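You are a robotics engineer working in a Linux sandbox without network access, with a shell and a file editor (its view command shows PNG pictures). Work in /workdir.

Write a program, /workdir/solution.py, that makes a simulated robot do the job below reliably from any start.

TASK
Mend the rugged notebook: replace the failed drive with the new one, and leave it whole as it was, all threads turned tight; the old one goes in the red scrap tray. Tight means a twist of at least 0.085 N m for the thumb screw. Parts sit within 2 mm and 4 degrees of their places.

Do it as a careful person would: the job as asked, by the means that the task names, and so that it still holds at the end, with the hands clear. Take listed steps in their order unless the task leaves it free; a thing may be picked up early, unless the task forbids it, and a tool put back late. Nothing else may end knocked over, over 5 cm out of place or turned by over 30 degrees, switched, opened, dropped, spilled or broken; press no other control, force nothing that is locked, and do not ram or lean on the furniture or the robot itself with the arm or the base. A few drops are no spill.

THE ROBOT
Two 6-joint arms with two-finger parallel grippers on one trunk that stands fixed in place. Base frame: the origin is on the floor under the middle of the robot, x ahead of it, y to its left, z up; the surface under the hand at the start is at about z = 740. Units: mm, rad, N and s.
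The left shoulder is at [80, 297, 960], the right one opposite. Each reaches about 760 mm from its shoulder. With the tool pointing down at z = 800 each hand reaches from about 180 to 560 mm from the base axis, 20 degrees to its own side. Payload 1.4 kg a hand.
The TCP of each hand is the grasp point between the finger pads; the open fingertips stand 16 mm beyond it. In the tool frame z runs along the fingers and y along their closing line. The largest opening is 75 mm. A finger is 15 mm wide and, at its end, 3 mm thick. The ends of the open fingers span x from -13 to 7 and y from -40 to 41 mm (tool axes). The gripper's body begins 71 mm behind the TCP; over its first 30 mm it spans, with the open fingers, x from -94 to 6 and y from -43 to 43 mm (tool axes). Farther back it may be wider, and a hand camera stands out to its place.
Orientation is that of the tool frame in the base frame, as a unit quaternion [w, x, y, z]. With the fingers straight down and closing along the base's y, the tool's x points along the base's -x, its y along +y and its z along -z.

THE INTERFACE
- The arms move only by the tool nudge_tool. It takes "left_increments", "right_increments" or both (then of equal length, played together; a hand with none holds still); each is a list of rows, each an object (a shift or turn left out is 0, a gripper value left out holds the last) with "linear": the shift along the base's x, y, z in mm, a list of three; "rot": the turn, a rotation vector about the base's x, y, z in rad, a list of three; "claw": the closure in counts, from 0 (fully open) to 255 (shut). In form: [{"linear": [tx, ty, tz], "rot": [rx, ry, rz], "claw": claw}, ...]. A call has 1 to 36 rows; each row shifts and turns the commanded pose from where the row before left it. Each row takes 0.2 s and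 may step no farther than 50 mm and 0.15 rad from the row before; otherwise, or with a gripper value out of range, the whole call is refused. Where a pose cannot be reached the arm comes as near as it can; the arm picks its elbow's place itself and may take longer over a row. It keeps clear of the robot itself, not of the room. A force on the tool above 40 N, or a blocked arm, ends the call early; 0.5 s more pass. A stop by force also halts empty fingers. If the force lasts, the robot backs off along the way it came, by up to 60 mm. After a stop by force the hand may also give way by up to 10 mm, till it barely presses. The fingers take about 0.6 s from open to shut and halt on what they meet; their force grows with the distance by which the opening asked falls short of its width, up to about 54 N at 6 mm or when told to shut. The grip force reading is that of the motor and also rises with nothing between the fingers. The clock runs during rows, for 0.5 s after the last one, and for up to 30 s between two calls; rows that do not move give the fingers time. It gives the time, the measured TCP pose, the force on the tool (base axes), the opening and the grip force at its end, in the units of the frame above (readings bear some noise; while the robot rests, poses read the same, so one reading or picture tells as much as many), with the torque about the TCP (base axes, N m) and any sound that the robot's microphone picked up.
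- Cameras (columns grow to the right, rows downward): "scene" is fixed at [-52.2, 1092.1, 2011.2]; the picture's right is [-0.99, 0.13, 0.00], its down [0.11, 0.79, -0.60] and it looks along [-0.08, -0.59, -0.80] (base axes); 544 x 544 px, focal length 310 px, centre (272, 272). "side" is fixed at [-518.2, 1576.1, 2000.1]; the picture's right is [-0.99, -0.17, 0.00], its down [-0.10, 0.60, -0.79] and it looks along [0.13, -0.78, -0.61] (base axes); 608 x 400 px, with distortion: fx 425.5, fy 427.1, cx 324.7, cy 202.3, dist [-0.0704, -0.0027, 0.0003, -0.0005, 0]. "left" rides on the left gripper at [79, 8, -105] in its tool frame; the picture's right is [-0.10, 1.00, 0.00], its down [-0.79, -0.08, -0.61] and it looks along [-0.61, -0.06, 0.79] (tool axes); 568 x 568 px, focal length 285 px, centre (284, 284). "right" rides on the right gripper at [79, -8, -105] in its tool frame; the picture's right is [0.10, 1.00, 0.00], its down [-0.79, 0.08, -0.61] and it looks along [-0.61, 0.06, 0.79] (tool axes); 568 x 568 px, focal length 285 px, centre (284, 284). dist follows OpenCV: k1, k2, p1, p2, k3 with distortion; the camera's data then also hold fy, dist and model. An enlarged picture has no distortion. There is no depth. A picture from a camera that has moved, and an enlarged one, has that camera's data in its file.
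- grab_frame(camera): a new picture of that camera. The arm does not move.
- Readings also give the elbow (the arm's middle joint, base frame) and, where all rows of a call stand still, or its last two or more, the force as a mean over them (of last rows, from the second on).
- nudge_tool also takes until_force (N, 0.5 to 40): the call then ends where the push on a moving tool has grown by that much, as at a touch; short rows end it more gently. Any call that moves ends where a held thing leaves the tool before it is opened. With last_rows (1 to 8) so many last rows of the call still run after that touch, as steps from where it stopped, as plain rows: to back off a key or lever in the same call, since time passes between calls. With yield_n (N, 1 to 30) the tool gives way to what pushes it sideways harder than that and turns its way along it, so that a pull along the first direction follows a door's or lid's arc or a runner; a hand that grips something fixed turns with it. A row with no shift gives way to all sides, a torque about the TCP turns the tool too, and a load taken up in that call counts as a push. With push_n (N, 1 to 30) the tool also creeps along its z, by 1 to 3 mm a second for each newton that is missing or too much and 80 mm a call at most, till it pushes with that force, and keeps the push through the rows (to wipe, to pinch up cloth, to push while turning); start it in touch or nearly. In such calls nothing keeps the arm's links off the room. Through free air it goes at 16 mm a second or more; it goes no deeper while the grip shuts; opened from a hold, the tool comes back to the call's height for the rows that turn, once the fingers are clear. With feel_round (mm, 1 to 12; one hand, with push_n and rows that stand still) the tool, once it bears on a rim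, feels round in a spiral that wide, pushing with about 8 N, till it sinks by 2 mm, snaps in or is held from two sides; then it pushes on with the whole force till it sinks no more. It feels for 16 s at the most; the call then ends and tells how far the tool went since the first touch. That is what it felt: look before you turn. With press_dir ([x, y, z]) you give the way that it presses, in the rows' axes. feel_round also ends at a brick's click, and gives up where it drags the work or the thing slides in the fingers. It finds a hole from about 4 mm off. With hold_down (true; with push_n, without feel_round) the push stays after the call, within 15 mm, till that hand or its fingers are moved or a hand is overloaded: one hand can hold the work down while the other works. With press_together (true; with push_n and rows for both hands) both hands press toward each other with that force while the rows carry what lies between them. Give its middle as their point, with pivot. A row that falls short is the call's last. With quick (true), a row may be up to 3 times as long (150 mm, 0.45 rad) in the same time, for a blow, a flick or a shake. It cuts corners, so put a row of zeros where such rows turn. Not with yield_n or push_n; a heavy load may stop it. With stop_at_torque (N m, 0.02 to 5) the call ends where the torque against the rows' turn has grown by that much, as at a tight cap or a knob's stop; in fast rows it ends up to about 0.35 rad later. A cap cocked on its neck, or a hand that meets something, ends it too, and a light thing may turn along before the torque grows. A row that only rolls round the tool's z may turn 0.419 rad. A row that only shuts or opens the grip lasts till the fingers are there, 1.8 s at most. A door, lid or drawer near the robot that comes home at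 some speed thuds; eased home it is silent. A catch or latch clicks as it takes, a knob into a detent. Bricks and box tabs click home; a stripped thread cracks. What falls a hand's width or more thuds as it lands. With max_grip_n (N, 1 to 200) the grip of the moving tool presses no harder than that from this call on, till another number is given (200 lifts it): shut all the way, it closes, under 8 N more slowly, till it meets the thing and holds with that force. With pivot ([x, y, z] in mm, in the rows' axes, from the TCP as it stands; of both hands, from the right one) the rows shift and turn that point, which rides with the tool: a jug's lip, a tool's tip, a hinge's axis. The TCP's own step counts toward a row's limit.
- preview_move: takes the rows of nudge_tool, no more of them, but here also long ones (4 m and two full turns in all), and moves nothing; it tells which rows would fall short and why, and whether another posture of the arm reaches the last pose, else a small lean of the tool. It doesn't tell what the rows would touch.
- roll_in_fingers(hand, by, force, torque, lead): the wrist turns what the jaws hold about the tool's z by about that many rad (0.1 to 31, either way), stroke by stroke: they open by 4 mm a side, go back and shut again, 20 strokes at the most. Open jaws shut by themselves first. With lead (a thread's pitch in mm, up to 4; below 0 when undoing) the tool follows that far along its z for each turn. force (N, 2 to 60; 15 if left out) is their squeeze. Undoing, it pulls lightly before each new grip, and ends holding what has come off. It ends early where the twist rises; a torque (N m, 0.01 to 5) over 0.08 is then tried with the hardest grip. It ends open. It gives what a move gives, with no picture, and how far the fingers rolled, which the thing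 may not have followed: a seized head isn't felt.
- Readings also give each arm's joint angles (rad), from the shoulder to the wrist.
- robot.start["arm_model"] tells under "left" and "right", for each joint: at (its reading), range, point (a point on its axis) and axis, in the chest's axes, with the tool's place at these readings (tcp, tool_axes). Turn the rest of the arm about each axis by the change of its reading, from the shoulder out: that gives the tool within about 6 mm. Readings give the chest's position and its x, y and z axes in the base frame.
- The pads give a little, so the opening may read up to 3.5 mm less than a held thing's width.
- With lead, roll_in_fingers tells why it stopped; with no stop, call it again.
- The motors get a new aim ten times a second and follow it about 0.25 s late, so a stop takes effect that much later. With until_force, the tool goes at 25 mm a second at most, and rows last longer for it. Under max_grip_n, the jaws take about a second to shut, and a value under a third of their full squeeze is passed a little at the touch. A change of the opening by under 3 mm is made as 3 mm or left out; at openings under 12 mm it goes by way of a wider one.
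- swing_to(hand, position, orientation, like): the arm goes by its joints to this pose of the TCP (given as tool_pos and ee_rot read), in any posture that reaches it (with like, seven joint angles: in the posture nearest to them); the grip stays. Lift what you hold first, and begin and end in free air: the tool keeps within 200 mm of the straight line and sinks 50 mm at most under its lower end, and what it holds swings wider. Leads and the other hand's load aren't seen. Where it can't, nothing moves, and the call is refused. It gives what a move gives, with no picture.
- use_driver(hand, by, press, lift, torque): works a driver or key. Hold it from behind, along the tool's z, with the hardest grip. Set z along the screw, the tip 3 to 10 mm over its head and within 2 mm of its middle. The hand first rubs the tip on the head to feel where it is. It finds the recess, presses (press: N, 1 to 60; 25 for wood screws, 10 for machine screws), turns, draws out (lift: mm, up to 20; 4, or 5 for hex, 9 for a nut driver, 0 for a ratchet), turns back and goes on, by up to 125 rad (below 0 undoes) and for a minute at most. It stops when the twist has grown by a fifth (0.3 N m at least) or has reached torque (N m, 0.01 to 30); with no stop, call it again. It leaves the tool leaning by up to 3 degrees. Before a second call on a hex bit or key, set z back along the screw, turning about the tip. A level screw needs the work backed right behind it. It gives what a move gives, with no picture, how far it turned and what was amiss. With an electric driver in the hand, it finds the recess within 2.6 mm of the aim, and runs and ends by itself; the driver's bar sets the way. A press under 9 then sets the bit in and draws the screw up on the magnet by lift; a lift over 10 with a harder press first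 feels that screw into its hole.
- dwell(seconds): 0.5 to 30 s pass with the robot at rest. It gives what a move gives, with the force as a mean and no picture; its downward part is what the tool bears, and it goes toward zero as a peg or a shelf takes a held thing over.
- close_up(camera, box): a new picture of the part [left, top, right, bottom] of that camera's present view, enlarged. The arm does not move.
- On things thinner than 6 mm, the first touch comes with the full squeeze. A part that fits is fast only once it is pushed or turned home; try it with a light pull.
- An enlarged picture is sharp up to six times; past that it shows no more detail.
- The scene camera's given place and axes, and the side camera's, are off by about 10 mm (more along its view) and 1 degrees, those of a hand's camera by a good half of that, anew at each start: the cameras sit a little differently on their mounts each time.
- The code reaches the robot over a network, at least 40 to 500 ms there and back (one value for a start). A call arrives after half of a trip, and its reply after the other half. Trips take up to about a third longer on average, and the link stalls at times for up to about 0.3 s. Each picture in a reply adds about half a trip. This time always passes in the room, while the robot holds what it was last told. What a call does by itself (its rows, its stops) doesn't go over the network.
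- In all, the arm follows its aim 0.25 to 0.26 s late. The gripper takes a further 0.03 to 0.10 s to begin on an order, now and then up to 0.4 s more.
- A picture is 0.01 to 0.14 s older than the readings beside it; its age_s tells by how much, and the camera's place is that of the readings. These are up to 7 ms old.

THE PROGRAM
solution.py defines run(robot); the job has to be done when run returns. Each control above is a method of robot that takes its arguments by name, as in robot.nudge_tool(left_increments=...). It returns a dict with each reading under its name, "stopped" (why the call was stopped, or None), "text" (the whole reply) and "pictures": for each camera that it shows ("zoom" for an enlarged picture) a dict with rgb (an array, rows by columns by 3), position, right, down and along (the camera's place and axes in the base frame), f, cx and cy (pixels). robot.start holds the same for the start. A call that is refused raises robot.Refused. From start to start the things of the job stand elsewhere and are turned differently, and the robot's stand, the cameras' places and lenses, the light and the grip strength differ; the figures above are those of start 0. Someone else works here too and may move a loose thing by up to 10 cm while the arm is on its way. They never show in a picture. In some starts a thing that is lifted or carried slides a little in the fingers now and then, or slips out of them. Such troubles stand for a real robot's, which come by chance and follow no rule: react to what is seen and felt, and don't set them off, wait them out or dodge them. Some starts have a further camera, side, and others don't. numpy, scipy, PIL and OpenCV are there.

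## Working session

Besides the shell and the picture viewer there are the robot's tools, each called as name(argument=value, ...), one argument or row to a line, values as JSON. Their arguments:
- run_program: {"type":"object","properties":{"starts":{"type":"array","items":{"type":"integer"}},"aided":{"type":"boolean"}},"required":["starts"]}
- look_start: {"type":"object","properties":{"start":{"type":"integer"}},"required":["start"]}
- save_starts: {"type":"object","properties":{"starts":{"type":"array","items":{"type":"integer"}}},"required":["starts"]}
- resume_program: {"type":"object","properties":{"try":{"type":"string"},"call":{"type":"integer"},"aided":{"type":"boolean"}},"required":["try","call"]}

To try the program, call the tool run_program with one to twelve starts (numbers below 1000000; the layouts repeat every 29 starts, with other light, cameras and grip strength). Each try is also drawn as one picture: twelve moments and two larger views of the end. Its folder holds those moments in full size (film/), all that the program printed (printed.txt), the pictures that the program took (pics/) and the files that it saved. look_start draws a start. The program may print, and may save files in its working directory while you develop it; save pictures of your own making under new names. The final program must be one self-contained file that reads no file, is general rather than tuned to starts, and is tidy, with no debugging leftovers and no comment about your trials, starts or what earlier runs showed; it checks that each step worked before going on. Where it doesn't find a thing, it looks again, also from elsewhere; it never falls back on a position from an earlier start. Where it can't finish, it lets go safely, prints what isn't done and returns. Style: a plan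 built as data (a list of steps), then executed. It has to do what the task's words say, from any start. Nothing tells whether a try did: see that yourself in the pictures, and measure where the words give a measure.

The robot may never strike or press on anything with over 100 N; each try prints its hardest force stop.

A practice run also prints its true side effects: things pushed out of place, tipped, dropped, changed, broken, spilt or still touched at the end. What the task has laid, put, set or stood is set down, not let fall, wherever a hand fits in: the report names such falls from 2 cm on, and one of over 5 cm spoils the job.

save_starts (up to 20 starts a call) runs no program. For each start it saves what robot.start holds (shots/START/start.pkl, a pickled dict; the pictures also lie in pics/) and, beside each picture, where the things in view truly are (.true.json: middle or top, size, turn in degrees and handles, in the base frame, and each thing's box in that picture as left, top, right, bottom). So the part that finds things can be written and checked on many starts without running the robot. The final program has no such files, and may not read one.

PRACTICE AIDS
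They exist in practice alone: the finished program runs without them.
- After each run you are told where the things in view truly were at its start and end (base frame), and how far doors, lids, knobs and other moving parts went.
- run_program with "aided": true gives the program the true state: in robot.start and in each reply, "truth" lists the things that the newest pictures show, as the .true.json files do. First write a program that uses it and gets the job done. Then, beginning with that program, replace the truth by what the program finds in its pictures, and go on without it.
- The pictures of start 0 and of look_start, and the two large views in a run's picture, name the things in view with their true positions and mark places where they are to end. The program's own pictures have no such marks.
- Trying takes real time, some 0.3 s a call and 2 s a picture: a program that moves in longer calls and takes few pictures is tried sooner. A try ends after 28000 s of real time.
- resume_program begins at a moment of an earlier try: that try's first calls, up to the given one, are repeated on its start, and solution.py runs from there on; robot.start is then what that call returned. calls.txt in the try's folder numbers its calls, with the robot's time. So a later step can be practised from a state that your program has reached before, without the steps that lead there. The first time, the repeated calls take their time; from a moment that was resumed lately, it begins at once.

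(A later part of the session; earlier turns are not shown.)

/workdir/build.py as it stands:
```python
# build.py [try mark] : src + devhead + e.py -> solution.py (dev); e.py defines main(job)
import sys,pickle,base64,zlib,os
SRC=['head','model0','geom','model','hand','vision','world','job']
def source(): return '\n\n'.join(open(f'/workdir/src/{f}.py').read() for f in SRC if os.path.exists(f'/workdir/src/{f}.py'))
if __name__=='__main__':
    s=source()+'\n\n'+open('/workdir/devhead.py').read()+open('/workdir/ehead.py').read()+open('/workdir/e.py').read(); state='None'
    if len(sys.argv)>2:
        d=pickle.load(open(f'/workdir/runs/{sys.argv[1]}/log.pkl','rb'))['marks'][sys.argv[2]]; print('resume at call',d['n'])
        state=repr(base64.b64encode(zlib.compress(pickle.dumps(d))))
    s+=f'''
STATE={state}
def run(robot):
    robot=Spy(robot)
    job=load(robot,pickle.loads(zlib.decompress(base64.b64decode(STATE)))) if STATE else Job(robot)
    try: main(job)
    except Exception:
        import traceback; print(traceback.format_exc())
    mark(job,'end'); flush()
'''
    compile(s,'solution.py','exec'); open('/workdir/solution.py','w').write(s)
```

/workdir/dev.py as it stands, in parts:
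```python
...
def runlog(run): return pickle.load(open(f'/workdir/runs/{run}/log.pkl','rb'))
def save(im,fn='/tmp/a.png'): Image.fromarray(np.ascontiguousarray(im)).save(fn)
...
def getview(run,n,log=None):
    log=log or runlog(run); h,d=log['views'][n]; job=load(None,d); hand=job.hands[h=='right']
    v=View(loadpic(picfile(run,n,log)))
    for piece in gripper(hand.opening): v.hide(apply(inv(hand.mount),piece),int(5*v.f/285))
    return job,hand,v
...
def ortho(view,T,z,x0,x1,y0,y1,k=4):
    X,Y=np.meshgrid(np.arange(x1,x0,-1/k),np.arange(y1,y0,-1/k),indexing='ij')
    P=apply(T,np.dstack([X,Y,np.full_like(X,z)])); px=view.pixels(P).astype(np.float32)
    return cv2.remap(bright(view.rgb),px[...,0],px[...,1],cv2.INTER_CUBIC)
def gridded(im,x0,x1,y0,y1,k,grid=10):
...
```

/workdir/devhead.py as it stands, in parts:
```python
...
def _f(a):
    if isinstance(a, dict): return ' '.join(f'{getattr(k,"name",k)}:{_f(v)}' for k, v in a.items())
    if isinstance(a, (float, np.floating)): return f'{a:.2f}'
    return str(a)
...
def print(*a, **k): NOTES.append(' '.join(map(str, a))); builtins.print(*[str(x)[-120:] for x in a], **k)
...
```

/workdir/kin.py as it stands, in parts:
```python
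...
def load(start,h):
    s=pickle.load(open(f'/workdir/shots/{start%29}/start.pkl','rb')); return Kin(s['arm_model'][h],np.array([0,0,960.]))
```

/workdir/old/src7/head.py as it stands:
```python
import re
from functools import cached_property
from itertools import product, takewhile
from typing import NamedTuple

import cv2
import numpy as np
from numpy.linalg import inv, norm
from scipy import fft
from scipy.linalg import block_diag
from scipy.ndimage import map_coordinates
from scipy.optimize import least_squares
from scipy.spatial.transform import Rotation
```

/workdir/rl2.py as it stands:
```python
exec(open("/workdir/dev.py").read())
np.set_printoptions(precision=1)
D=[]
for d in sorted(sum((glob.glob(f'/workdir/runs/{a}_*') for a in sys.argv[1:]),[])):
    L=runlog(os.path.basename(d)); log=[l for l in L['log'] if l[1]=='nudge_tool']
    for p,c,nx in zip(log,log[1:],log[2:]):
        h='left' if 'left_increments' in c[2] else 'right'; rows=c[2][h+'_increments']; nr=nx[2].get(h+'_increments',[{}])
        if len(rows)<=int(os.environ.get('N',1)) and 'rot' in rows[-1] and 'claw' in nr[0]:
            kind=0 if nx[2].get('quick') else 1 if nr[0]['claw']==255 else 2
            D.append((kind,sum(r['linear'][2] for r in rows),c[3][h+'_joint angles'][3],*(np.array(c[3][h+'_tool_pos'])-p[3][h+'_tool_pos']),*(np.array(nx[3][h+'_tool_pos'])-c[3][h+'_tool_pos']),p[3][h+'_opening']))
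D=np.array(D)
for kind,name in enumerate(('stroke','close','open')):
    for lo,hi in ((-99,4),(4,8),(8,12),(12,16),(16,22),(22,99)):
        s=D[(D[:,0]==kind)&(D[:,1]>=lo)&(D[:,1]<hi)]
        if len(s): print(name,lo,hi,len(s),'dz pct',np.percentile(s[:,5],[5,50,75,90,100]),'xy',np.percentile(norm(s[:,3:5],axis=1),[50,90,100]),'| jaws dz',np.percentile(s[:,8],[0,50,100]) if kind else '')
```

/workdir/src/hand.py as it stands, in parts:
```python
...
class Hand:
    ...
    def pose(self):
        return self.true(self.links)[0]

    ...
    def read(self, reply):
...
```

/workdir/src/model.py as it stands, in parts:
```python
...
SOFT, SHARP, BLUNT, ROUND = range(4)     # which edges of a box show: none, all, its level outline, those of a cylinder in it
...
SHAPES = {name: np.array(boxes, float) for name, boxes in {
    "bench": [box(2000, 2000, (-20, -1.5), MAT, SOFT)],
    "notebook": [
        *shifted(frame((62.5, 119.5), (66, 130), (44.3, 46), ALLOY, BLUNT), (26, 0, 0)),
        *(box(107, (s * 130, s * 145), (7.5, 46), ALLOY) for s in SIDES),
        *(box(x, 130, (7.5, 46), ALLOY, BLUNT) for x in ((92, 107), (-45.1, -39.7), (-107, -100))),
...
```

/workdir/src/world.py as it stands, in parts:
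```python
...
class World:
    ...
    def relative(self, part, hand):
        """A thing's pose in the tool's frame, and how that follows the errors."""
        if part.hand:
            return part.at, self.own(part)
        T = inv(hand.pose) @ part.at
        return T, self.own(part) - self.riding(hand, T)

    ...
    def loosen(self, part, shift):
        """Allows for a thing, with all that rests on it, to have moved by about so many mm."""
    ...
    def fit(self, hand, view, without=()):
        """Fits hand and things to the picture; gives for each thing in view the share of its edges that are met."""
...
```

View /tmp/a.png

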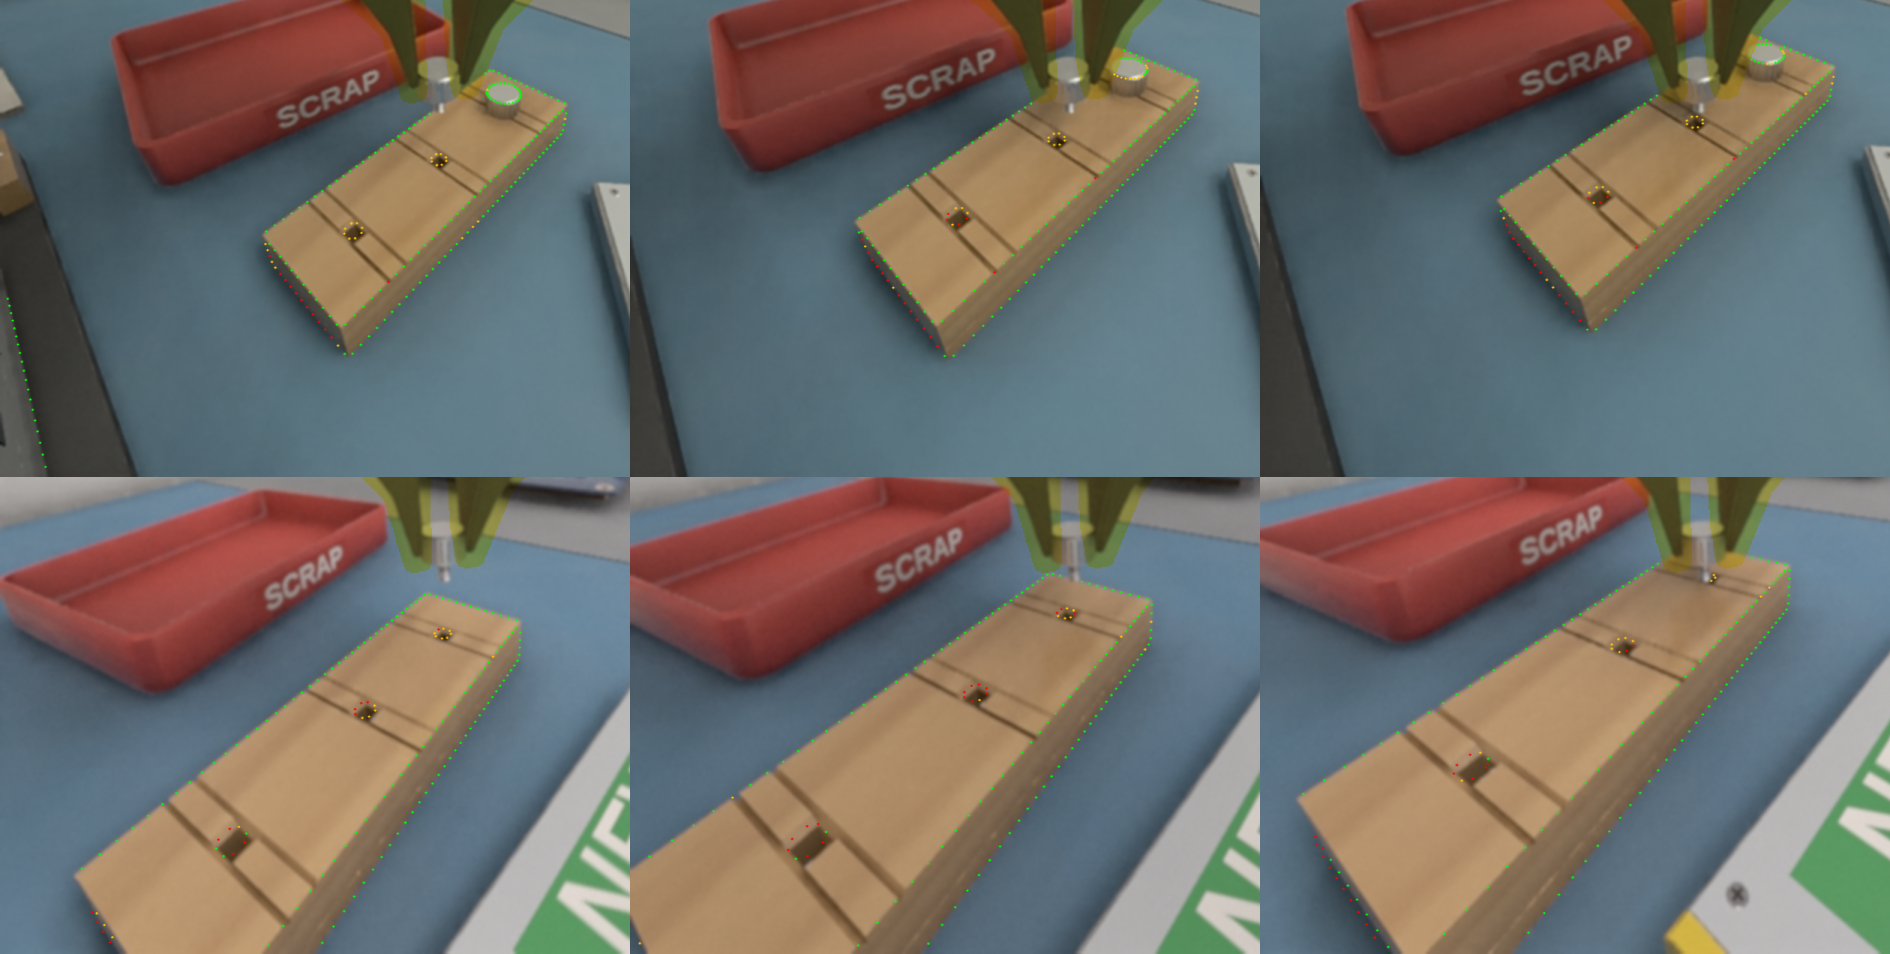

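```bash
cd /workdir && export OMP_NUM_THREADS=1; grep -n '"block"' src/model.tpl model.tpl 2>/dev/null; cat > blk.py <<'EOF'
exec(open("/workdir/dev.py").read())
SHAPES['block']=SHAPES['block'][:1]
ims=[]
for run in ['046_start69','046_start55','046_start67','046_start71','046_start48','044_start36','044_start50','043_start0','043_start4','044_start30']:
    L=runlog(run); c=[]
    for n,(h,d) in L['views'].items():
        if h=='left' and d['parts']['block']['at'] is not None:
            job=load(None,d); T=inv(job.parts['block'].at)@job.left.pose
            if norm(T[:2,3])<15 and T[2,3]<60: c.append(n)
    job,hand,v=getview(run,c[0],L); p=job.parts['block']; job.loosen(p,2); met=job.fit(hand,v); print(run,c[0],_f(met))
    ims.append(gridded(ortho(v,inv(hand.pose@hand.mount)@p.at,16,-24,24,-12,64,6),-24,24,-12,64,6,5))
save(np.vstack([np.hstack(ims[i:i+4]) for i in (0,4)]))
EOF
python blk.py
```

```text
model.tpl:84:    "block": [box($kx=20, $ky=60, (0, $kz=16), WOOD), *(box(2.5, (y - 2.5, y + 2.5), $kz, DARK) for y in HOLES.values())],
046_start69 260 block:0.61 left screw:1.00
046_start55 257 block:0.76
046_start67 281 block:0.88 left screw:0.89
046_start71 267 block:0.65
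046_start48 275 notebook:0.96 block:0.76 left screw:0.87
044_start36 253 block:0.57
044_start50 296 block:0.96 left screw:1.00
043_start0 261 block:0.97 left screw:0.90
043_start4 248 block:0.93 left screw:0.90
044_start30 220 block:0.57 left screw:1.00
```

View /tmp/a.png

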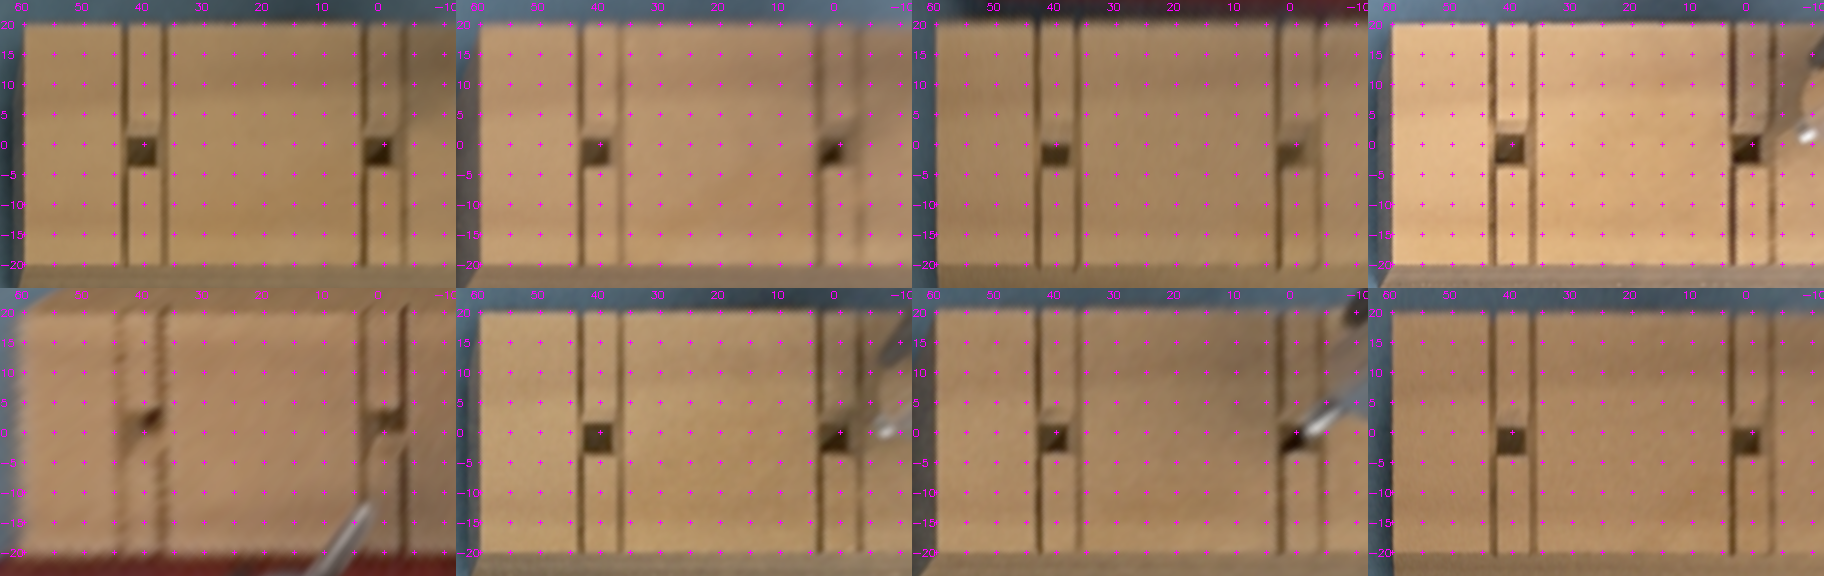

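```bash
cd /workdir && export OMP_NUM_THREADS=1; cat > blk2.py <<'EOF'
exec(open("/workdir/dev.py").read())
full=SHAPES['block'].copy(); soft=full.copy(); soft[1:,9]=SOFT
for run in sys.argv[1:]:
    L=runlog(run); out=[]
    for n,(h,d) in L['views'].items():
        if h=='left' and d['parts']['block']['at'] is not None:
            job=load(None,d); T=inv(job.parts['block'].at)@job.left.pose
            if norm(T[:2,3])<60 and T[2,3]<100:
                r=[]
                for S in (full,soft):
                    SHAPES['block']=S; job,hand,v=getview(run,n,L); p=job.parts['block']; job.loosen(p,1); r.append(job.fit(hand,v).get(p,-1))
                F=job.relative(p,hand)[1]; out.append(r+[np.sqrt((F@job.doubt@F.T)[1,1])])
    out=np.array(out); print(run,len(out),np.percentile(out[:,0],[0,10,50]),np.percentile(out[:,1],[0,10,50]),'sd y',np.percentile(out[:,2],[50,100]),flush=True)
EOF
(python blk2.py 046_start69 046_start55 046_start67 043_start0 044_start30 & python blk2.py 046_start71 046_start48 044_start36 044_start50 043_start4; wait)
for d in runs/046_start{48,55,67,69,71} runs/044_start{30,36,50}; do awk '/ route /{if(r)printf "%s:%d ", r, c-2; r=""; c=0; if($4=="screw") r=substr($3,1,1) (/block/?"B":"N")} / offset /{c++} END{print ""}' $d/notes.txt; done
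```

```text
046_start71 30 [0.47 0.65 0.82] [0.59 0.71 0.95] sd y [0.28 0.47]
046_start69 39 [0.46 0.51 0.65] [0.51 0.61 0.67] sd y [0.23 0.49]
046_start48 30 [0.51 0.54 0.7 ] [0.51 0.59 0.75] sd y [0.25 0.37]
046_start55 32 [0.48 0.54 0.74] [0.5  0.64 0.93] sd y [0.31 0.91]
044_start36 33 [0.5  0.54 0.66] [0.56 0.57 0.74] sd y [0.25 0.42]
046_start67 32 [0.42 0.54 0.69] [0.46 0.52 0.81] sd y [0.35 1.51]
043_start0 32 [0.53 0.56 0.7 ] [0.56 0.62 0.86] sd y [0.28 0.83]
044_start50 47 [0.36 0.55 0.8 ] [0.4  0.73 0.97] sd y [0.26 0.68]
044_start30 31 [0.42 0.48 0.68] [0.43 0.5  0.8 ] sd y [0.27 0.62]
043_start4 34 [0.5  0.52 0.71] [0.55 0.57 0.89] sd y [0.29 0.81]
lB:1 rB:1 iB:1 iN:1 lN:4 rN:1 
lB:2 rB:1 iB:1 iN:1 lN:1 rN:1 
lB:1 rB:1 iB:1 iN:1 lN:1 rN:1 
lB:1 rB:3 iB:1 iN:1 lN:1 rN:1 
lB:1 rB:1 iB:1 iN:2 lN:4 rN:1 
lB:1 rB:1 iB:1 iN:1 lN:4 rN:-2 rN:1 
lB:1 rB:1 iB:1 iN:1 lN:1 rN:1 
lB:1 rB:2 iB:1 iN:1 lN:2 rN:4 
```

```bash
cd /workdir && cat > plants.py <<'EOF'
import sys,re,glob
for d in sorted(sum((glob.glob(f'/workdir/runs/{a}_*') for a in sys.argv[1:]),[])):
    try: t=open(d+'/notes.txt').read()
    except: continue
    out=[]
    for seg in re.split(r'\] route ',t)[1:]:
        h=seg.split('\n')[0]
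        if 'screw' not in h: continue
        seg=re.split(r'\] stroke|####',seg)[0]
        o=[[float(x) for x in re.findall(r'-?\d+\.\d*',m)] for m in re.findall(r'offset \[(.*?)\]',seg)]
        ih=re.findall(r'in hand \[(.*?)\]',seg)
        if len(o)>=3 and ('notebook' in h)==('B' not in __import__('os').environ): out.append(f"{h[0]} ih{float(ih[0].split()[0]):+.1f} h{o[0][2]:+.1f} "+''.join(f'({a[0]:.1f},{a[1]:.1f})' for a in o[1:-1]))
    if out: print(d[-11:],' | '.join(out))
EOF
python plants.py 043 044 046; echo; B=1 python plants.py 043 044 046
```

```text
/043_start0 i ih-1.2 h-0.9 (0.1,0.1) | l ih-0.5 h-1.2 (0.1,0.1)
043_start20 i ih-1.1 h-0.2 (0.3,-0.0) | l ih-1.1 h-0.5 (-0.1,0.1) | r ih+0.4 h-1.0 (-0.5,-0.1)
/043_start4 i ih+1.3 h-0.1 (-0.8,-0.0) | l ih+0.4 h-1.5 (1.6,-0.0) | r ih+1.1 h-1.4 (-0.1,0.2)
/043_start8 i ih-0.2 h+0.1 (0.0,0.1) | l ih+1.2 h-0.9 (0.6,-0.1) | r ih+3.5 h-1.6 (0.1,-0.2)
044_start30 i ih-0.4 h-0.6 (-0.3,0.1) | l ih-0.7 h-0.2 (2.9,0.1)(1.3,0.0)(1.6,0.1)(-0.1,-0.4) | r ih+0.1 h-0.1 (-1.4,-0.2)
044_start32 i ih+0.2 h-0.8 (2.0,0.2) | l ih+3.6 h-5.2 (-0.4,-0.2) | r ih-3.0 h+0.9 (0.3,0.3)
044_start36 i ih-0.9 h+0.7 (-0.1,0.1) | l ih+2.8 h-1.5 (-1.1,-0.2) | r ih-1.3 h+0.3 (-1.3,-0.3)
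044_start50 i ih-0.8 h-0.7 (0.2,0.0) | l ih-0.9 h-0.2 (4.0,0.6)(0.5,0.1) | r ih-0.3 h-0.6 (1.8,0.3)(2.9,-0.1)(1.3,0.0)(0.2,-0.2)
046_start48 i ih+1.6 h-1.4 (0.2,0.2) | l ih-0.5 h-0.3 (2.2,0.1)(3.0,0.1)(2.1,-0.2)(-1.0,0.2) | r ih-1.4 h-0.7 (-0.3,0.2)
046_start55 i ih-0.4 h-0.5 (-1.1,0.1) | l ih-0.5 h+0.0 (-0.8,0.8) | r ih+2.2 h-0.0 (-1.7,0.4)
046_start67 i ih-0.4 h-0.6 (-0.2,-0.0) | l ih+2.7 h+0.1 (-0.8,-0.2) | r ih-0.8 h-0.6 (-0.4,-0.1)
046_start69 i ih+2.2 h-0.6 (-0.8,0.1) | l ih+1.2 h-0.7 (-2.0,0.6) | r ih-0.3 h-1.1 (-0.6,-0.0)
046_start71 i ih+0.1 h-0.1 (1.5,0.7)(-0.3,0.1) | l ih+0.5 h+0.5 (0.9,0.2)(-0.4,0.2)(0.4,0.4)(-1.1,0.7) | r ih-1.1 h+1.2 (0.2,0.6)

/043_start0 l ih-1.6 h-1.3 (-0.2,0.1) | r ih+1.2 h-0.4 (0.5,-0.4) | i ih+0.2 h-1.7 (0.7,0.3)
043_start20 l ih-0.8 h-0.5 (-2.4,-0.6) | r ih+3.1 h-0.3 (-0.2,0.7) | i ih+0.2 h-1.3 (0.2,0.1)
/043_start4 l ih-0.1 h-0.8 (-0.8,0.2) | r ih-1.4 h-0.5 (0.6,0.2) | i ih+2.3 h-2.0 (-0.1,0.2)
/043_start8 l ih-0.6 h-0.8 (0.6,0.8) | r ih+0.2 h-2.5 (0.5,-0.4) | i ih+0.6 h-1.9 (-1.2,0.4)
044_start30 l ih-0.5 h-1.1 (-0.5,0.2) | r ih+1.9 h-1.5 (-0.2,-0.2) | i ih+0.7 h-1.6 (0.2,-0.1)
044_start32 l ih+3.5 h-3.9 (0.6,0.2) | r ih-0.9 h-0.6 (0.1,-0.5) | i ih+0.7 h-0.9 (0.5,0.3)
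044_start36 l ih-0.7 h-1.9 (-0.2,0.3) | r ih-0.4 h-1.0 (-0.3,0.5) | i ih-1.0 h-0.7 (0.6,-0.1)
044_start38 l ih+0.1 h-0.5 (0.3,0.1) | r ih-0.1 h-0.8 (-0.2,0.2) | i ih+0.8 h+0.1 (0.2,0.9)
044_start40 l ih-1.2 h-0.4 (0.2,-0.0)
044_start42 l ih-0.3 h-0.5 (0.5,0.2) | r ih-1.0 h-1.2 (1.3,0.2) | i ih-1.2 h+0.5 (-0.8,0.1)
044_start46 l ih+1.5 h-8.1 (0.3,-4.2)(-1.3,0.3)
044_start50 l ih+1.0 h-1.6 (1.3,-0.7) | r ih+0.4 h-2.2 (4.8,-0.9)(1.5,0.3) | i ih+0.7 h-2.4 (-0.5,-0.2)
046_start41 l ih+0.3 h-0.2 (-0.0,-0.0)
046_start48 l ih-1.0 h-0.8 (0.0,0.5) | r ih-1.9 h-0.3 (0.2,0.1) | i ih-1.3 h+0.6 (-0.1,0.0)
046_start55 l ih+0.3 h-0.7 (1.1,0.2)(0.3,0.2) | r ih-2.4 h-0.7 (0.9,0.0) | i ih-0.7 h-0.5 (-0.9,0.1)
046_start61 l ih-0.9 h+0.4 (3.1,-0.2)(-0.3,0.7)
046_start67 l ih-1.0 h-0.7 (2.3,-0.7) | r ih+1.4 h-0.2 (-2.3,-0.3) | i ih-0.5 h-0.3 (-1.2,-0.1)
046_start69 l ih+2.0 h-1.5 (-0.3,0.7) | r ih+2.0 h-0.8 (1.2,0.7)(1.9,-0.6)(0.5,-0.0) | i ih-1.2 h-1.0 (0.7,0.2)
046_start71 l ih+0.5 h-1.1 (-0.4,0.5) | r ih-0.2 h+1.4 (0.2,-0.1) | i ih-1.3 h-0.2 (1.2,0.0)
```

```bash
cd /workdir && export OMP_NUM_THREADS=1; cat >> rl2.py <<'EOF'
print('kind step j3 d(3) jaws d(3) opening'); np.set_printoptions(precision=2)
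print(D[(D[:,5]>2.4)|(abs(D[:,8])>2.4)].round(1))
print(np.histogram(D[:,2],[0,.7,.85,1.1,1.4,3])[0])
EOF
python rl2.py 046 044 | tail -36
```

```text
stroke -99 4 4 dz pct [-0.3 -0.2 -0.2 -0.1 -0.1] xy [1.  1.5 1.6] | jaws dz 
stroke 4 8 54 dz pct [0.3 0.5 0.8 1.  2.4] xy [0.6 1.2 1.6] | jaws dz 
stroke 8 12 178 dz pct [0.2 0.7 0.9 1.2 5.4] xy [0.6 1.3 2.3] | jaws dz 
stroke 12 16 283 dz pct [0.3 0.8 1.1 1.4 5.4] xy [0.7 1.4 3.7] | jaws dz 
stroke 16 22 150 dz pct [0.4 1.  1.3 1.5 9.5] xy [0.7 1.5 4.4] | jaws dz 
stroke 22 99 2 dz pct [0.8 0.9 1.  1.  1. ] xy [1.3 1.5 1.5] | jaws dz 
close -99 4 40 dz pct [-0.7  0.   0.1  0.2  3.7] xy [0.4 1.  1.8] | jaws dz [-0.1  0.   2.5]
close 4 8 36 dz pct [-0.1  0.4  0.5  0.7  3. ] xy [0.5 1.  1.3] | jaws dz [-4.9  0.1  0.5]
close 8 12 86 dz pct [0.  0.5 0.7 1.  1.9] xy [0.6 1.2 1.9] | jaws dz [-3.   0.   3.2]
close 12 16 25 dz pct [-0.2  0.6  0.9  1.2  4.4] xy [0.6 1.1 1.3] | jaws dz [-0.9  0.1  2.5]
open -99 4 21 dz pct [0.  0.  0.  0.2 0.6] xy [0.  0.5 5.5] | jaws dz [-1.4  0.   1.6]
open 4 8 32 dz pct [-0.1  0.3  0.5  0.8  1.4] xy [0.5 1.2 1.3] | jaws dz [-2.2  0.1  0.9]
open 8 12 52 dz pct [0.3 0.6 0.8 1.  1.7] xy [0.5 1.2 1.6] | jaws dz [-0.3  0.   1.1]
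open 12 16 29 dz pct [0.4 0.9 1.3 2.5 4.4] xy [0.6 1.6 3.7] | jaws dz [-2.   0.   3.2]
open 16 22 26 dz pct [0.4 1.2 1.5 1.9 4. ] xy [0.8 1.6 1.8] | jaws dz [-2.9  0.   1.3]
open 22 99 23 dz pct [0.8 1.3 1.6 2.  8.7] xy [0.9 1.5 4.7] | jaws dz [-1.8  0.3  5.3]
kind step j3 d(3) jaws d(3) opening
[[  1.   10.2   1.1 ...  -1.    3.2  24. ]
 [  2.   27.2   0.8 ...  -3.6   5.3   4.2]
 [  1.   11.2   0.8 ...   1.4  -3.   24.8]
 ...
 [  0.   18.3   0.8 ...  19.   -5.   12.8]
 [  0.   19.4   0.9 ...  15.3 -13.5  12.7]
 [  0.   15.2   0.8 ...  16.1 -11.6  12.8]]
[ 43 272 202 163 361]
```

```bash
cd /workdir && wc -l src/*.py && cat src/head.py src/geom.py src/hand.py
```

```text
   56 src/geom.py
  282 src/hand.py
   13 src/head.py
  584 src/job.py
   97 src/model.py
  233 src/vision.py
  280 src/world.py
 1545 total
import re
from functools import cached_property
from itertools import islice, product, takewhile
from typing import NamedTuple

import cv2
import numpy as np
from numpy.linalg import inv, norm
from scipy import fft
from scipy.linalg import block_diag
from scipy.ndimage import map_coordinates
from scipy.optimize import least_squares
from scipy.spatial.transform import Rotation
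# ---------------------------------------------------------------- poses (4 x 4 matrices; mm and rad)

def pose(position=(0, 0, 0), turn=(0, 0, 0)):
    T = np.eye(4)
    T[:3, :3] = cv2.Rodrigues(np.array(turn, float))[0]
    T[:3, 3] = position
    return T


def placed(x, y, z, yaw=0.0):
    return pose((x, y, z), (0, 0, yaw))


def yaw_of(T):
    return np.arctan2(T[1, 0] - T[0, 1], T[0, 0] + T[1, 1])


def apply(T, points):
    return np.asarray(points, float) @ T[:3, :3].T + T[:3, 3]


def gap(A, B):
    """The shift and the turn, in the base's axes, that lead from pose B to pose A."""
    return np.r_[A[:3, 3] - B[:3, 3], Rotation.from_matrix(A[:3, :3] @ B[:3, :3].T).as_rotvec()]


def moved(T, step):
    """Pose T shifted, and turned about its own origin, in the base's axes."""
    step = np.r_[step, np.zeros(6 - len(step))]
    return pose(T[:3, 3] + step[:3], step[3:]) @ pose(-T[:3, 3]) @ T


def raised(T, height):
    return moved(T, (0, 0, height))


def stepped(T, step):
    """Pose T shifted and turned in its own axes."""
    return T @ pose(step[:3], step[3:])


def pointing(position, yaw, tilt):
    """A tool pose: fingers down, then tilted about their closing line away from the camera, then turned by yaw."""
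    return placed(*position, yaw) @ pose(turn=(0, np.pi - tilt, 0))


def eased(count):
    """Shares of a way, one for each row, that begin and end gently."""
    t = np.arange(1, count + 1) / count
    return t * t * (3 - 2 * t)


def carried(T):
    """The step, in its own axes, of a frame that rides at pose T on another, for each step of that other."""
    back = T[:3, :3].T
    return np.block([[back, -back @ np.cross(np.eye(3), T[:3, 3])], [0 * back, back]])
# ---------------------------------------------------------------- an arm with soft joints, and where its tool truly is

JOINTS = [0, 1, 3, 4, 5, 6]
STIFFNESS = np.array([80e3, 80e3, 80e3, 10e3, 10e3, 10e3])      # N mm a rad
FRICTION = np.array([5.5, 13, 11, 7, 5, 7]) * 1e-3              # rad by which a joint trails its aim
TREMOR = np.repeat([0.7, 0.0025], 3)                            # by how much the tool lands elsewhere each time
BACKLASH = np.array([2.9, 0.4, 0.4, 0.4, 1.0, 1.0]) * 1e-3      # rad by which a link trails its motor
COARSE = np.array([True, True, True, False, False, False])      # joints that can't make fine steps
# The error of the readings: of each joint, of the tool's mount, and a field that varies smoothly with the posture.
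WAVES = np.random.default_rng(1).normal(size=(16, 6)) / [1.5, 0.5, 0.6, 1, 2, 3]
ERROR_SPREAD = np.r_[np.full(6, 0.02), 3, 3, 3, 0.03, 0.03, 0.05, 5, 5, 5, 0.03, 0.03, 0.02, np.tile(np.repeat([0.75, 0.0018], 3), 32)]
ERROR_DRIFT = np.r_[0.0015, np.full(5, 0.0005), np.repeat([0.25, 0.0012], 3), np.zeros(len(ERROR_SPREAD) - 12)]
OPEN = 75.0
STRETCHED = 0.58            # with less than this at the elbow, the arm is too near to straight to be steered well
TRUNK = 186.0, 862.0        # the hand has to stay so far ahead, or else so high, to be clear of the robot's body
HULL = np.array([*product((6, -94), (43, -43), (-71, -101)), *product((66, 92), (20, -20), (-92, -118))])
FINGERS = np.array([(x, y, z) for x, z in ((6, 0), (-55, -35)) for y in (48, -48)])


class Trouble(Exception):
    """A step can't be done."""


def require(fact, complaint):
    if not fact:
        raise Trouble(complaint)


class Hand:
    """One arm. Its poses are the true ones, which an error model, fed by the pictures, gets from the readings."""

    def __init__(self, robot, name):
        start, model = robot.start, robot.start["arm_model"][name]
        chest = np.array(start["chest position"])
        self.robot, self.name, self.side = robot, name, 1 if name == "left" else -1
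        self.zero, self.limits = np.array(model["at"])[JOINTS], np.array(model["range"])[JOINTS]
        self.limits = np.clip(self.limits + [0.03, -0.03], [[-9], [-9], [0.48], [-9], [-9], [-9]], 9)
        self.points, axes = np.array(model["point"])[JOINTS] + chest, np.array(model["axis"])[JOINTS]
        self.axes = axes / norm(axes, axis=1, keepdims=True)
        self.home = pose(model["tcp"] + chest, Rotation.from_matrix(np.array(model["tool_axes"]).T).as_rotvec())
        self.error, self.wander = 0 * ERROR_SPREAD, ERROR_SPREAD ** 2
        self.friction, self.weight = FRICTION, 0.0
        self.lag_doubt = np.diag(np.r_[8 * TREMOR, 0.3 * FRICTION, 0] ** 2)     # of the aim, the friction and the weight
        self.play, self.other, self.heard = np.zeros(6), None, ""
        self.motors = np.array(start[name + "_joint angles"])[JOINTS]
        self.read(start)
        self.aim = self.read_pose
        self.mount = inv(self.read_pose) @ camera_pose(start["pictures"][name])

    # -- kinematics

    def nominal(self, q):
        """The tool's pose at these joint angles by the arm's model, and how it changes with them."""
        T, axes, points = np.eye(4), np.empty((6, 3)), np.empty((6, 3))
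        for k, angle in enumerate(q - self.zero):
            axes[k], points[k] = T[:3, :3] @ self.axes[k], apply(T, self.points[k])
            joint = pose(turn=self.axes[k] * angle)
            joint[:3, 3] = self.points[k] - joint[:3, :3] @ self.points[k]
            T = T @ joint
        T = T @ self.home
        return T, np.r_[np.cross(axes, T[:3, 3] - points).T, axes.T]

    def true(self, q):
        T, J = self.nominal(q + self.error[:6])
        return stepped(moved(T, waves(q) @ self.error[12:].reshape(-1, 6)), self.error[6:12]), J

    @property
    def links(self):
        return self.motors + self.play

    @property
    def pose(self):
        return self.true(self.links)[0]

    def bearing(self, T):
        return np.arctan2(*(T[1::-1, 3] - self.points[0, 1::-1]))

    def solve(self, T, q=None):
        """The joint angles that come nearest to pose T, and by how much (mm) they miss it."""
        if q is None:
            bearing = self.bearing(T)
            roll = (np.arctan2(-T[0, 1], T[1, 1]) - bearing + np.pi) % (2 * np.pi) - np.pi
            q = np.array([-bearing, 0.6, 1.5, 0.6, np.pi / 2, roll])
        weights = np.array([1, 1, 1, 200, 200, 200])
        for _ in range(40):
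            now, J = self.true(q)
            miss, J = gap(T, now) * weights, J * weights[:, None]
            free = np.ones(6, bool)
            for _ in range(2):
                step = np.linalg.solve((J * free).T @ (J * free) + 25 * np.eye(6), (J * free).T @ miss)
                free &= np.clip(q + step, *self.limits.T) != q
            before, q = q, np.clip(q + step * min(1, 0.3 / (np.abs(step).max() + 1e-12)), *self.limits.T)
            if np.abs(q - before).max() < 3e-5:
                break
        return q, norm(miss)

    def sway(self):
        """How the tool's pose, in its own axes, follows the error."""
        T, J = self.true(self.links)
        back = np.kron(np.eye(2), T[:3, :3].T)
        return np.hstack([back @ J, np.eye(6), np.kron(waves(self.links), back)])

    # -- moving

    def read(self, reply):
        w, x, y, z = reply[self.name + "_ee_rot"]
        self.read_pose = pose(reply[self.name + "_tool_pos"], Rotation.from_quat([x, y, z, w]).as_rotvec())
        q = np.array(reply[self.name + "_joint angles"])[JOINTS]
        T, J = self.nominal(q)
        q = q + J[:3].T @ np.linalg.solve(J[:3] @ J[:3].T + 1e4 * np.eye(3), gap(self.read_pose, T)[:3])
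        travel = q - self.motors
        self.motors, self.play = q, np.clip(self.play - travel, -BACKLASH, BACKLASH)
        self.wander = self.wander + ERROR_DRIFT ** 2 * min(0.05 + 2 * np.abs(travel).max(), 1)
        spread = FRICTION ** 2 * min(np.abs(travel[:3]).max(), 1)
        drift = np.diag((0.3 + 0.5 * np.abs(travel).max()) * TREMOR) ** 2 + 0.03 * J * spread @ J.T
        self.lag_doubt[:12, :12] += block_diag(drift, np.diag(0.005 * spread))
        self.opening = reply[self.name + "_opening"]
        self.force = np.array(reply.get(self.name + "_mean force", reply[self.name + "_contact_force"]))
        self.torque = np.array(reply[self.name + "_torque"])

    def send(self, rows, **options):
        """Plays rows; tells how many have run, for one that falls a little short is the last."""
        for first in range(0, len(rows), 36):
            reply = self.robot.nudge_tool(**{self.name + "_increments": rows[first:first + 36]}, **options)
            self.read(reply)
            self.heard += reply.get("heard", "")
            for row in rows[first:first + 36]:
                self.aim = moved(self.aim, row.get("linear", []) + row.get("rot", []))
            short = re.search(r"\(row (\d+):.*short by ([\d.]+) mm and ([\d.]+) rad", reply["text"])
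            if reply["stopped"]:
                self.halt(reply)
                self.other.halt(reply)
                raise Trouble(reply["stopped"])
            if short:
                self.halt(reply)
                require(float(short[2]) < 5 and float(short[3]) < 0.11, f"the {self.name} hand has fallen short")
                return first + int(short[1])
        return len(rows)

    def halt(self, reply):
        """After a call that has ended early, the arm aims at about where it is."""
        self.read(reply)
        self.aim = self.read_pose
        self.lag_doubt[:6, :6] += np.diag(10 * TREMOR) ** 2

    def drive(self, path, pushes=None, opening=None, still=0, **options):
        """Sets the jaws, then plays joint angles, one set a row, led by what friction and the downward pushes take."""
        rows = [] if opening is None else [{"claw": int(np.clip(255 * (1 - opening / OPEN), 0, 255))}] * 2
        forces = np.broadcast_to(0 if pushes is None else pushes, len(path))
        starts, aim, way, last, turned = [], self.aim, np.zeros(6), self.links, self.links
        for q, force in zip(path, forces):
            moving = np.abs(q - last) > 1e-3
            turned = np.where(moving & (way * (q - last) < 0), last, turned)
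            way, last = np.where(moving, np.sign(q - last), way), np.where(moving, q, last)
            motors = q + np.where(way, way * BACKLASH, -self.play)
            lead = way * self.friction - (force - self.weight) * self.nominal(q)[1][2] / STIFFNESS
            step = gap(self.nominal(motors + lead)[0], aim)
            count = int(max(norm(step[:3]) / 48, norm(step[3:]) / 0.145) / (3 if options.get("quick") else 1)) + 1
            starts, aim = starts + [len(rows)], moved(aim, step)
            rows += [{"linear": list(step[:3] / count), "rot": list(step[3:] / count)}] * count
        done = np.searchsorted(starts, self.send(rows + [{"linear": [0, 0, 0]}] * still, **options))
        if done < len(path):
            return self.drive(path[done:], None if pushes is None else forces[done:], still=still, **options)
        self.play = np.clip(turned - self.motors, -BACKLASH, BACKLASH)
        if pushes is None and way.any():
            self.adapt(motors - self.motors, way)

    def adapt(self, shortfall, way):
        """Learns from a move through free air where the arm's aim is, and how friction and weight make it trail that."""
        J, moving = self.nominal(self.motors)[1], way != 0
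        slopes, shortfall = np.c_[-inv(J), np.diag(way), J[2] / STIFFNESS][moving], shortfall[moving]
        spread = slopes @ self.lag_doubt @ slopes.T + slopes[:, :6] * TREMOR ** 2 @ slopes[:, :6].T
        spread += np.diag(0.15 * FRICTION[moving]) ** 2
        SHORT.append((Spy.n, self.name, shortfall @ inv(spread) @ shortfall, way, J[:, moving] @ shortfall, self.friction, self.weight))
        if shortfall @ inv(spread) @ shortfall > 80:
            note("blocked", shortfall * 1e3)
            self.lag_doubt[:6, :6] += np.diag(8 * TREMOR) ** 2
            return
        gain = self.lag_doubt @ slopes.T @ inv(spread)
        step, self.lag_doubt = gain @ shortfall, self.lag_doubt - gain @ spread @ gain.T
        self.aim, self.weight = moved(self.aim, step[:6]), self.weight + step[12]
        self.friction = np.clip(self.friction + step[6:12], 0.5 * FRICTION, 2 * FRICTION)

    def track(self, poses):
        path = [self.links]
        for T in poses:
            path.append(self.solve(T, path[-1])[0])
        return path[1:]

    def line(self, T, speed, start=None):
        """Joint angles along the straight way to pose T, at about this speed (mm a second)."""
        start = self.pose if start is None else start
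        step = gap(T, start)
        count = int(np.ceil(max(norm(step[:3]), 250 * norm(step[3:])) / (0.2 * speed))) + 1
        return self.track(moved(start, step * share) for share in eased(count))

    def travel(self, *poses, speed=120, opening=None):
        """Goes through free air from pose to pose: straight with the TCP, and turning the way that the wrist can."""
        path = [self.links]
        for T in poses:
            begin, (end, miss) = path[-1], self.solve(T)
            require(miss < 25, f"the {self.name} hand doesn't reach that far")
            start, goal = self.true(begin)[0][:3, 3], T[:3, 3]
            for share in eased(int(max(norm(goal - start), 200 * np.abs(end - begin).max()) / (0.2 * speed)) + 3):
                q = begin + share * (end - begin)
                between = self.true(q)[0]
                between[:3, 3] = start + share * (goal - start)
                q = self.solve(between, q)[0]
                path.append(self.solve(moved(between, [max(self.intrusion(q), 0)]), q)[0])
        self.drive(path[1:], opening=opening, still=2)

    def settle(self, T, within=0.7, span=30.0, point=(0, 0, 0), way=(0, 0, 1), tries=8):
        """Corrects in free air till a point of the tool, and a level thing of this span round it, are in line with pose T."""
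        weights = block_diag(np.eye(3) - 0.75 * np.outer(way, way) / np.dot(way, way), 0.15 * span + 10, 0.15 * span + 10, span)
        for attempt in range(tries + 1):
            now, J = self.true(self.links)
            miss = weights @ gap(T @ pose(point), now @ pose(point))
            if norm(miss) < within or attempt == tries:
                return norm(miss)
            J[:3] += np.cross(J[3:].T, now[:3, :3] @ point).T
            J = weights @ J
            step = np.linalg.solve(J.T @ J + np.diag(np.where(COARSE, 1e9, 400)), J.T @ miss)
            if norm(miss - J @ step) > 0.7 * within:
                step = np.linalg.solve(J.T @ J + 400 * np.eye(6), J.T @ miss)
            self.drive([np.clip(self.links + step, *self.limits.T)], still=2)

    def arrive(self, T, within):
        """Makes up for it where the last move has ended short of pose T."""
        for _ in range(2):
            if norm(gap(T, self.pose)[:3]) > within:
                note("   short", gap(self.pose, T)[:3], self.force)
                self.drive(self.line(T, 40), still=2)

    def sweep(self, point):
        """How a point of the tool moves for each rad of the shoulder."""
        T, J = self.true(self.links)
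        return J[:3, 1] + np.cross(J[3:, 1], T[:3, :3] @ point)

    def dip(self, depth, point):
        """Lowers a point of the tool by the shoulder alone, so that the other joints add no error to its course."""
        turn = -depth / self.sweep(point)[2] * np.eye(6)[1]
        self.drive([self.links + share * turn for share in eased(4)], 0, still=2)

    def press(self, T, force, speed=20, opening=None, start=0):
        """Goes straight to pose T, where it is to meet something, and bears down on that: from one force to another."""
        path = self.line(T, speed, max(self.pose, raised(T, 2), key=lambda begin: begin[2, 3]))
        forces = np.linspace(start, force, int(abs(force - start) / 3) + 2)[1:]
        self.drive(path + path[-1:] * len(forces), [start] * len(path) + list(forces), opening, still=2)

    def expect_load(self, doubt):
        """Forgets the weight that the hand has borne, and allows for one of about so many N."""
        self.weight, self.lag_doubt = 0.0, block_diag(self.lag_doubt[:12, :12], doubt ** 2)

    def relax(self):
        """Takes the strain out of the joints, which would else slip on as the jaws move."""
        self.drive([self.links], 0)

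    def jaws(self, opening, grip=200):
        self.relax()
        self.drive([], opening=opening, still=1, max_grip_n=grip)

    def intrusion(self, q):
        """By how many mm the hand, at these joint angles, is too near to the robot's body."""
        x, _, z = apply(self.nominal(q)[0], np.r_[HULL, FINGERS]).T
        return (TRUNK[0] - x - np.clip(4 * (z - TRUNK[1]), 0, 45)).max()

    def ease(self, T, above=0):
        """How much the elbow has to spare (rad) at pose T; 0 if that, or a pose so much above it, is out of reach."""
        q, miss = self.solve(T)
        if miss > 0.3 or q[2] < STRETCHED or self.intrusion(q) > 0:
            return 0
        high, miss = self.solve(raised(T, above), q)
        return q[2] - STRETCHED if miss < 4.5 and self.intrusion(high) <= 0 else 0


def waves(q):
    return np.r_[1, np.cos(WAVES @ q), np.sin(WAVES @ q)]


def camera_pose(picture):
    axes = np.array([picture["right"], picture["down"], picture["along"]]).T
    return pose(picture["position"], Rotation.from_matrix(axes).as_rotvec())
```

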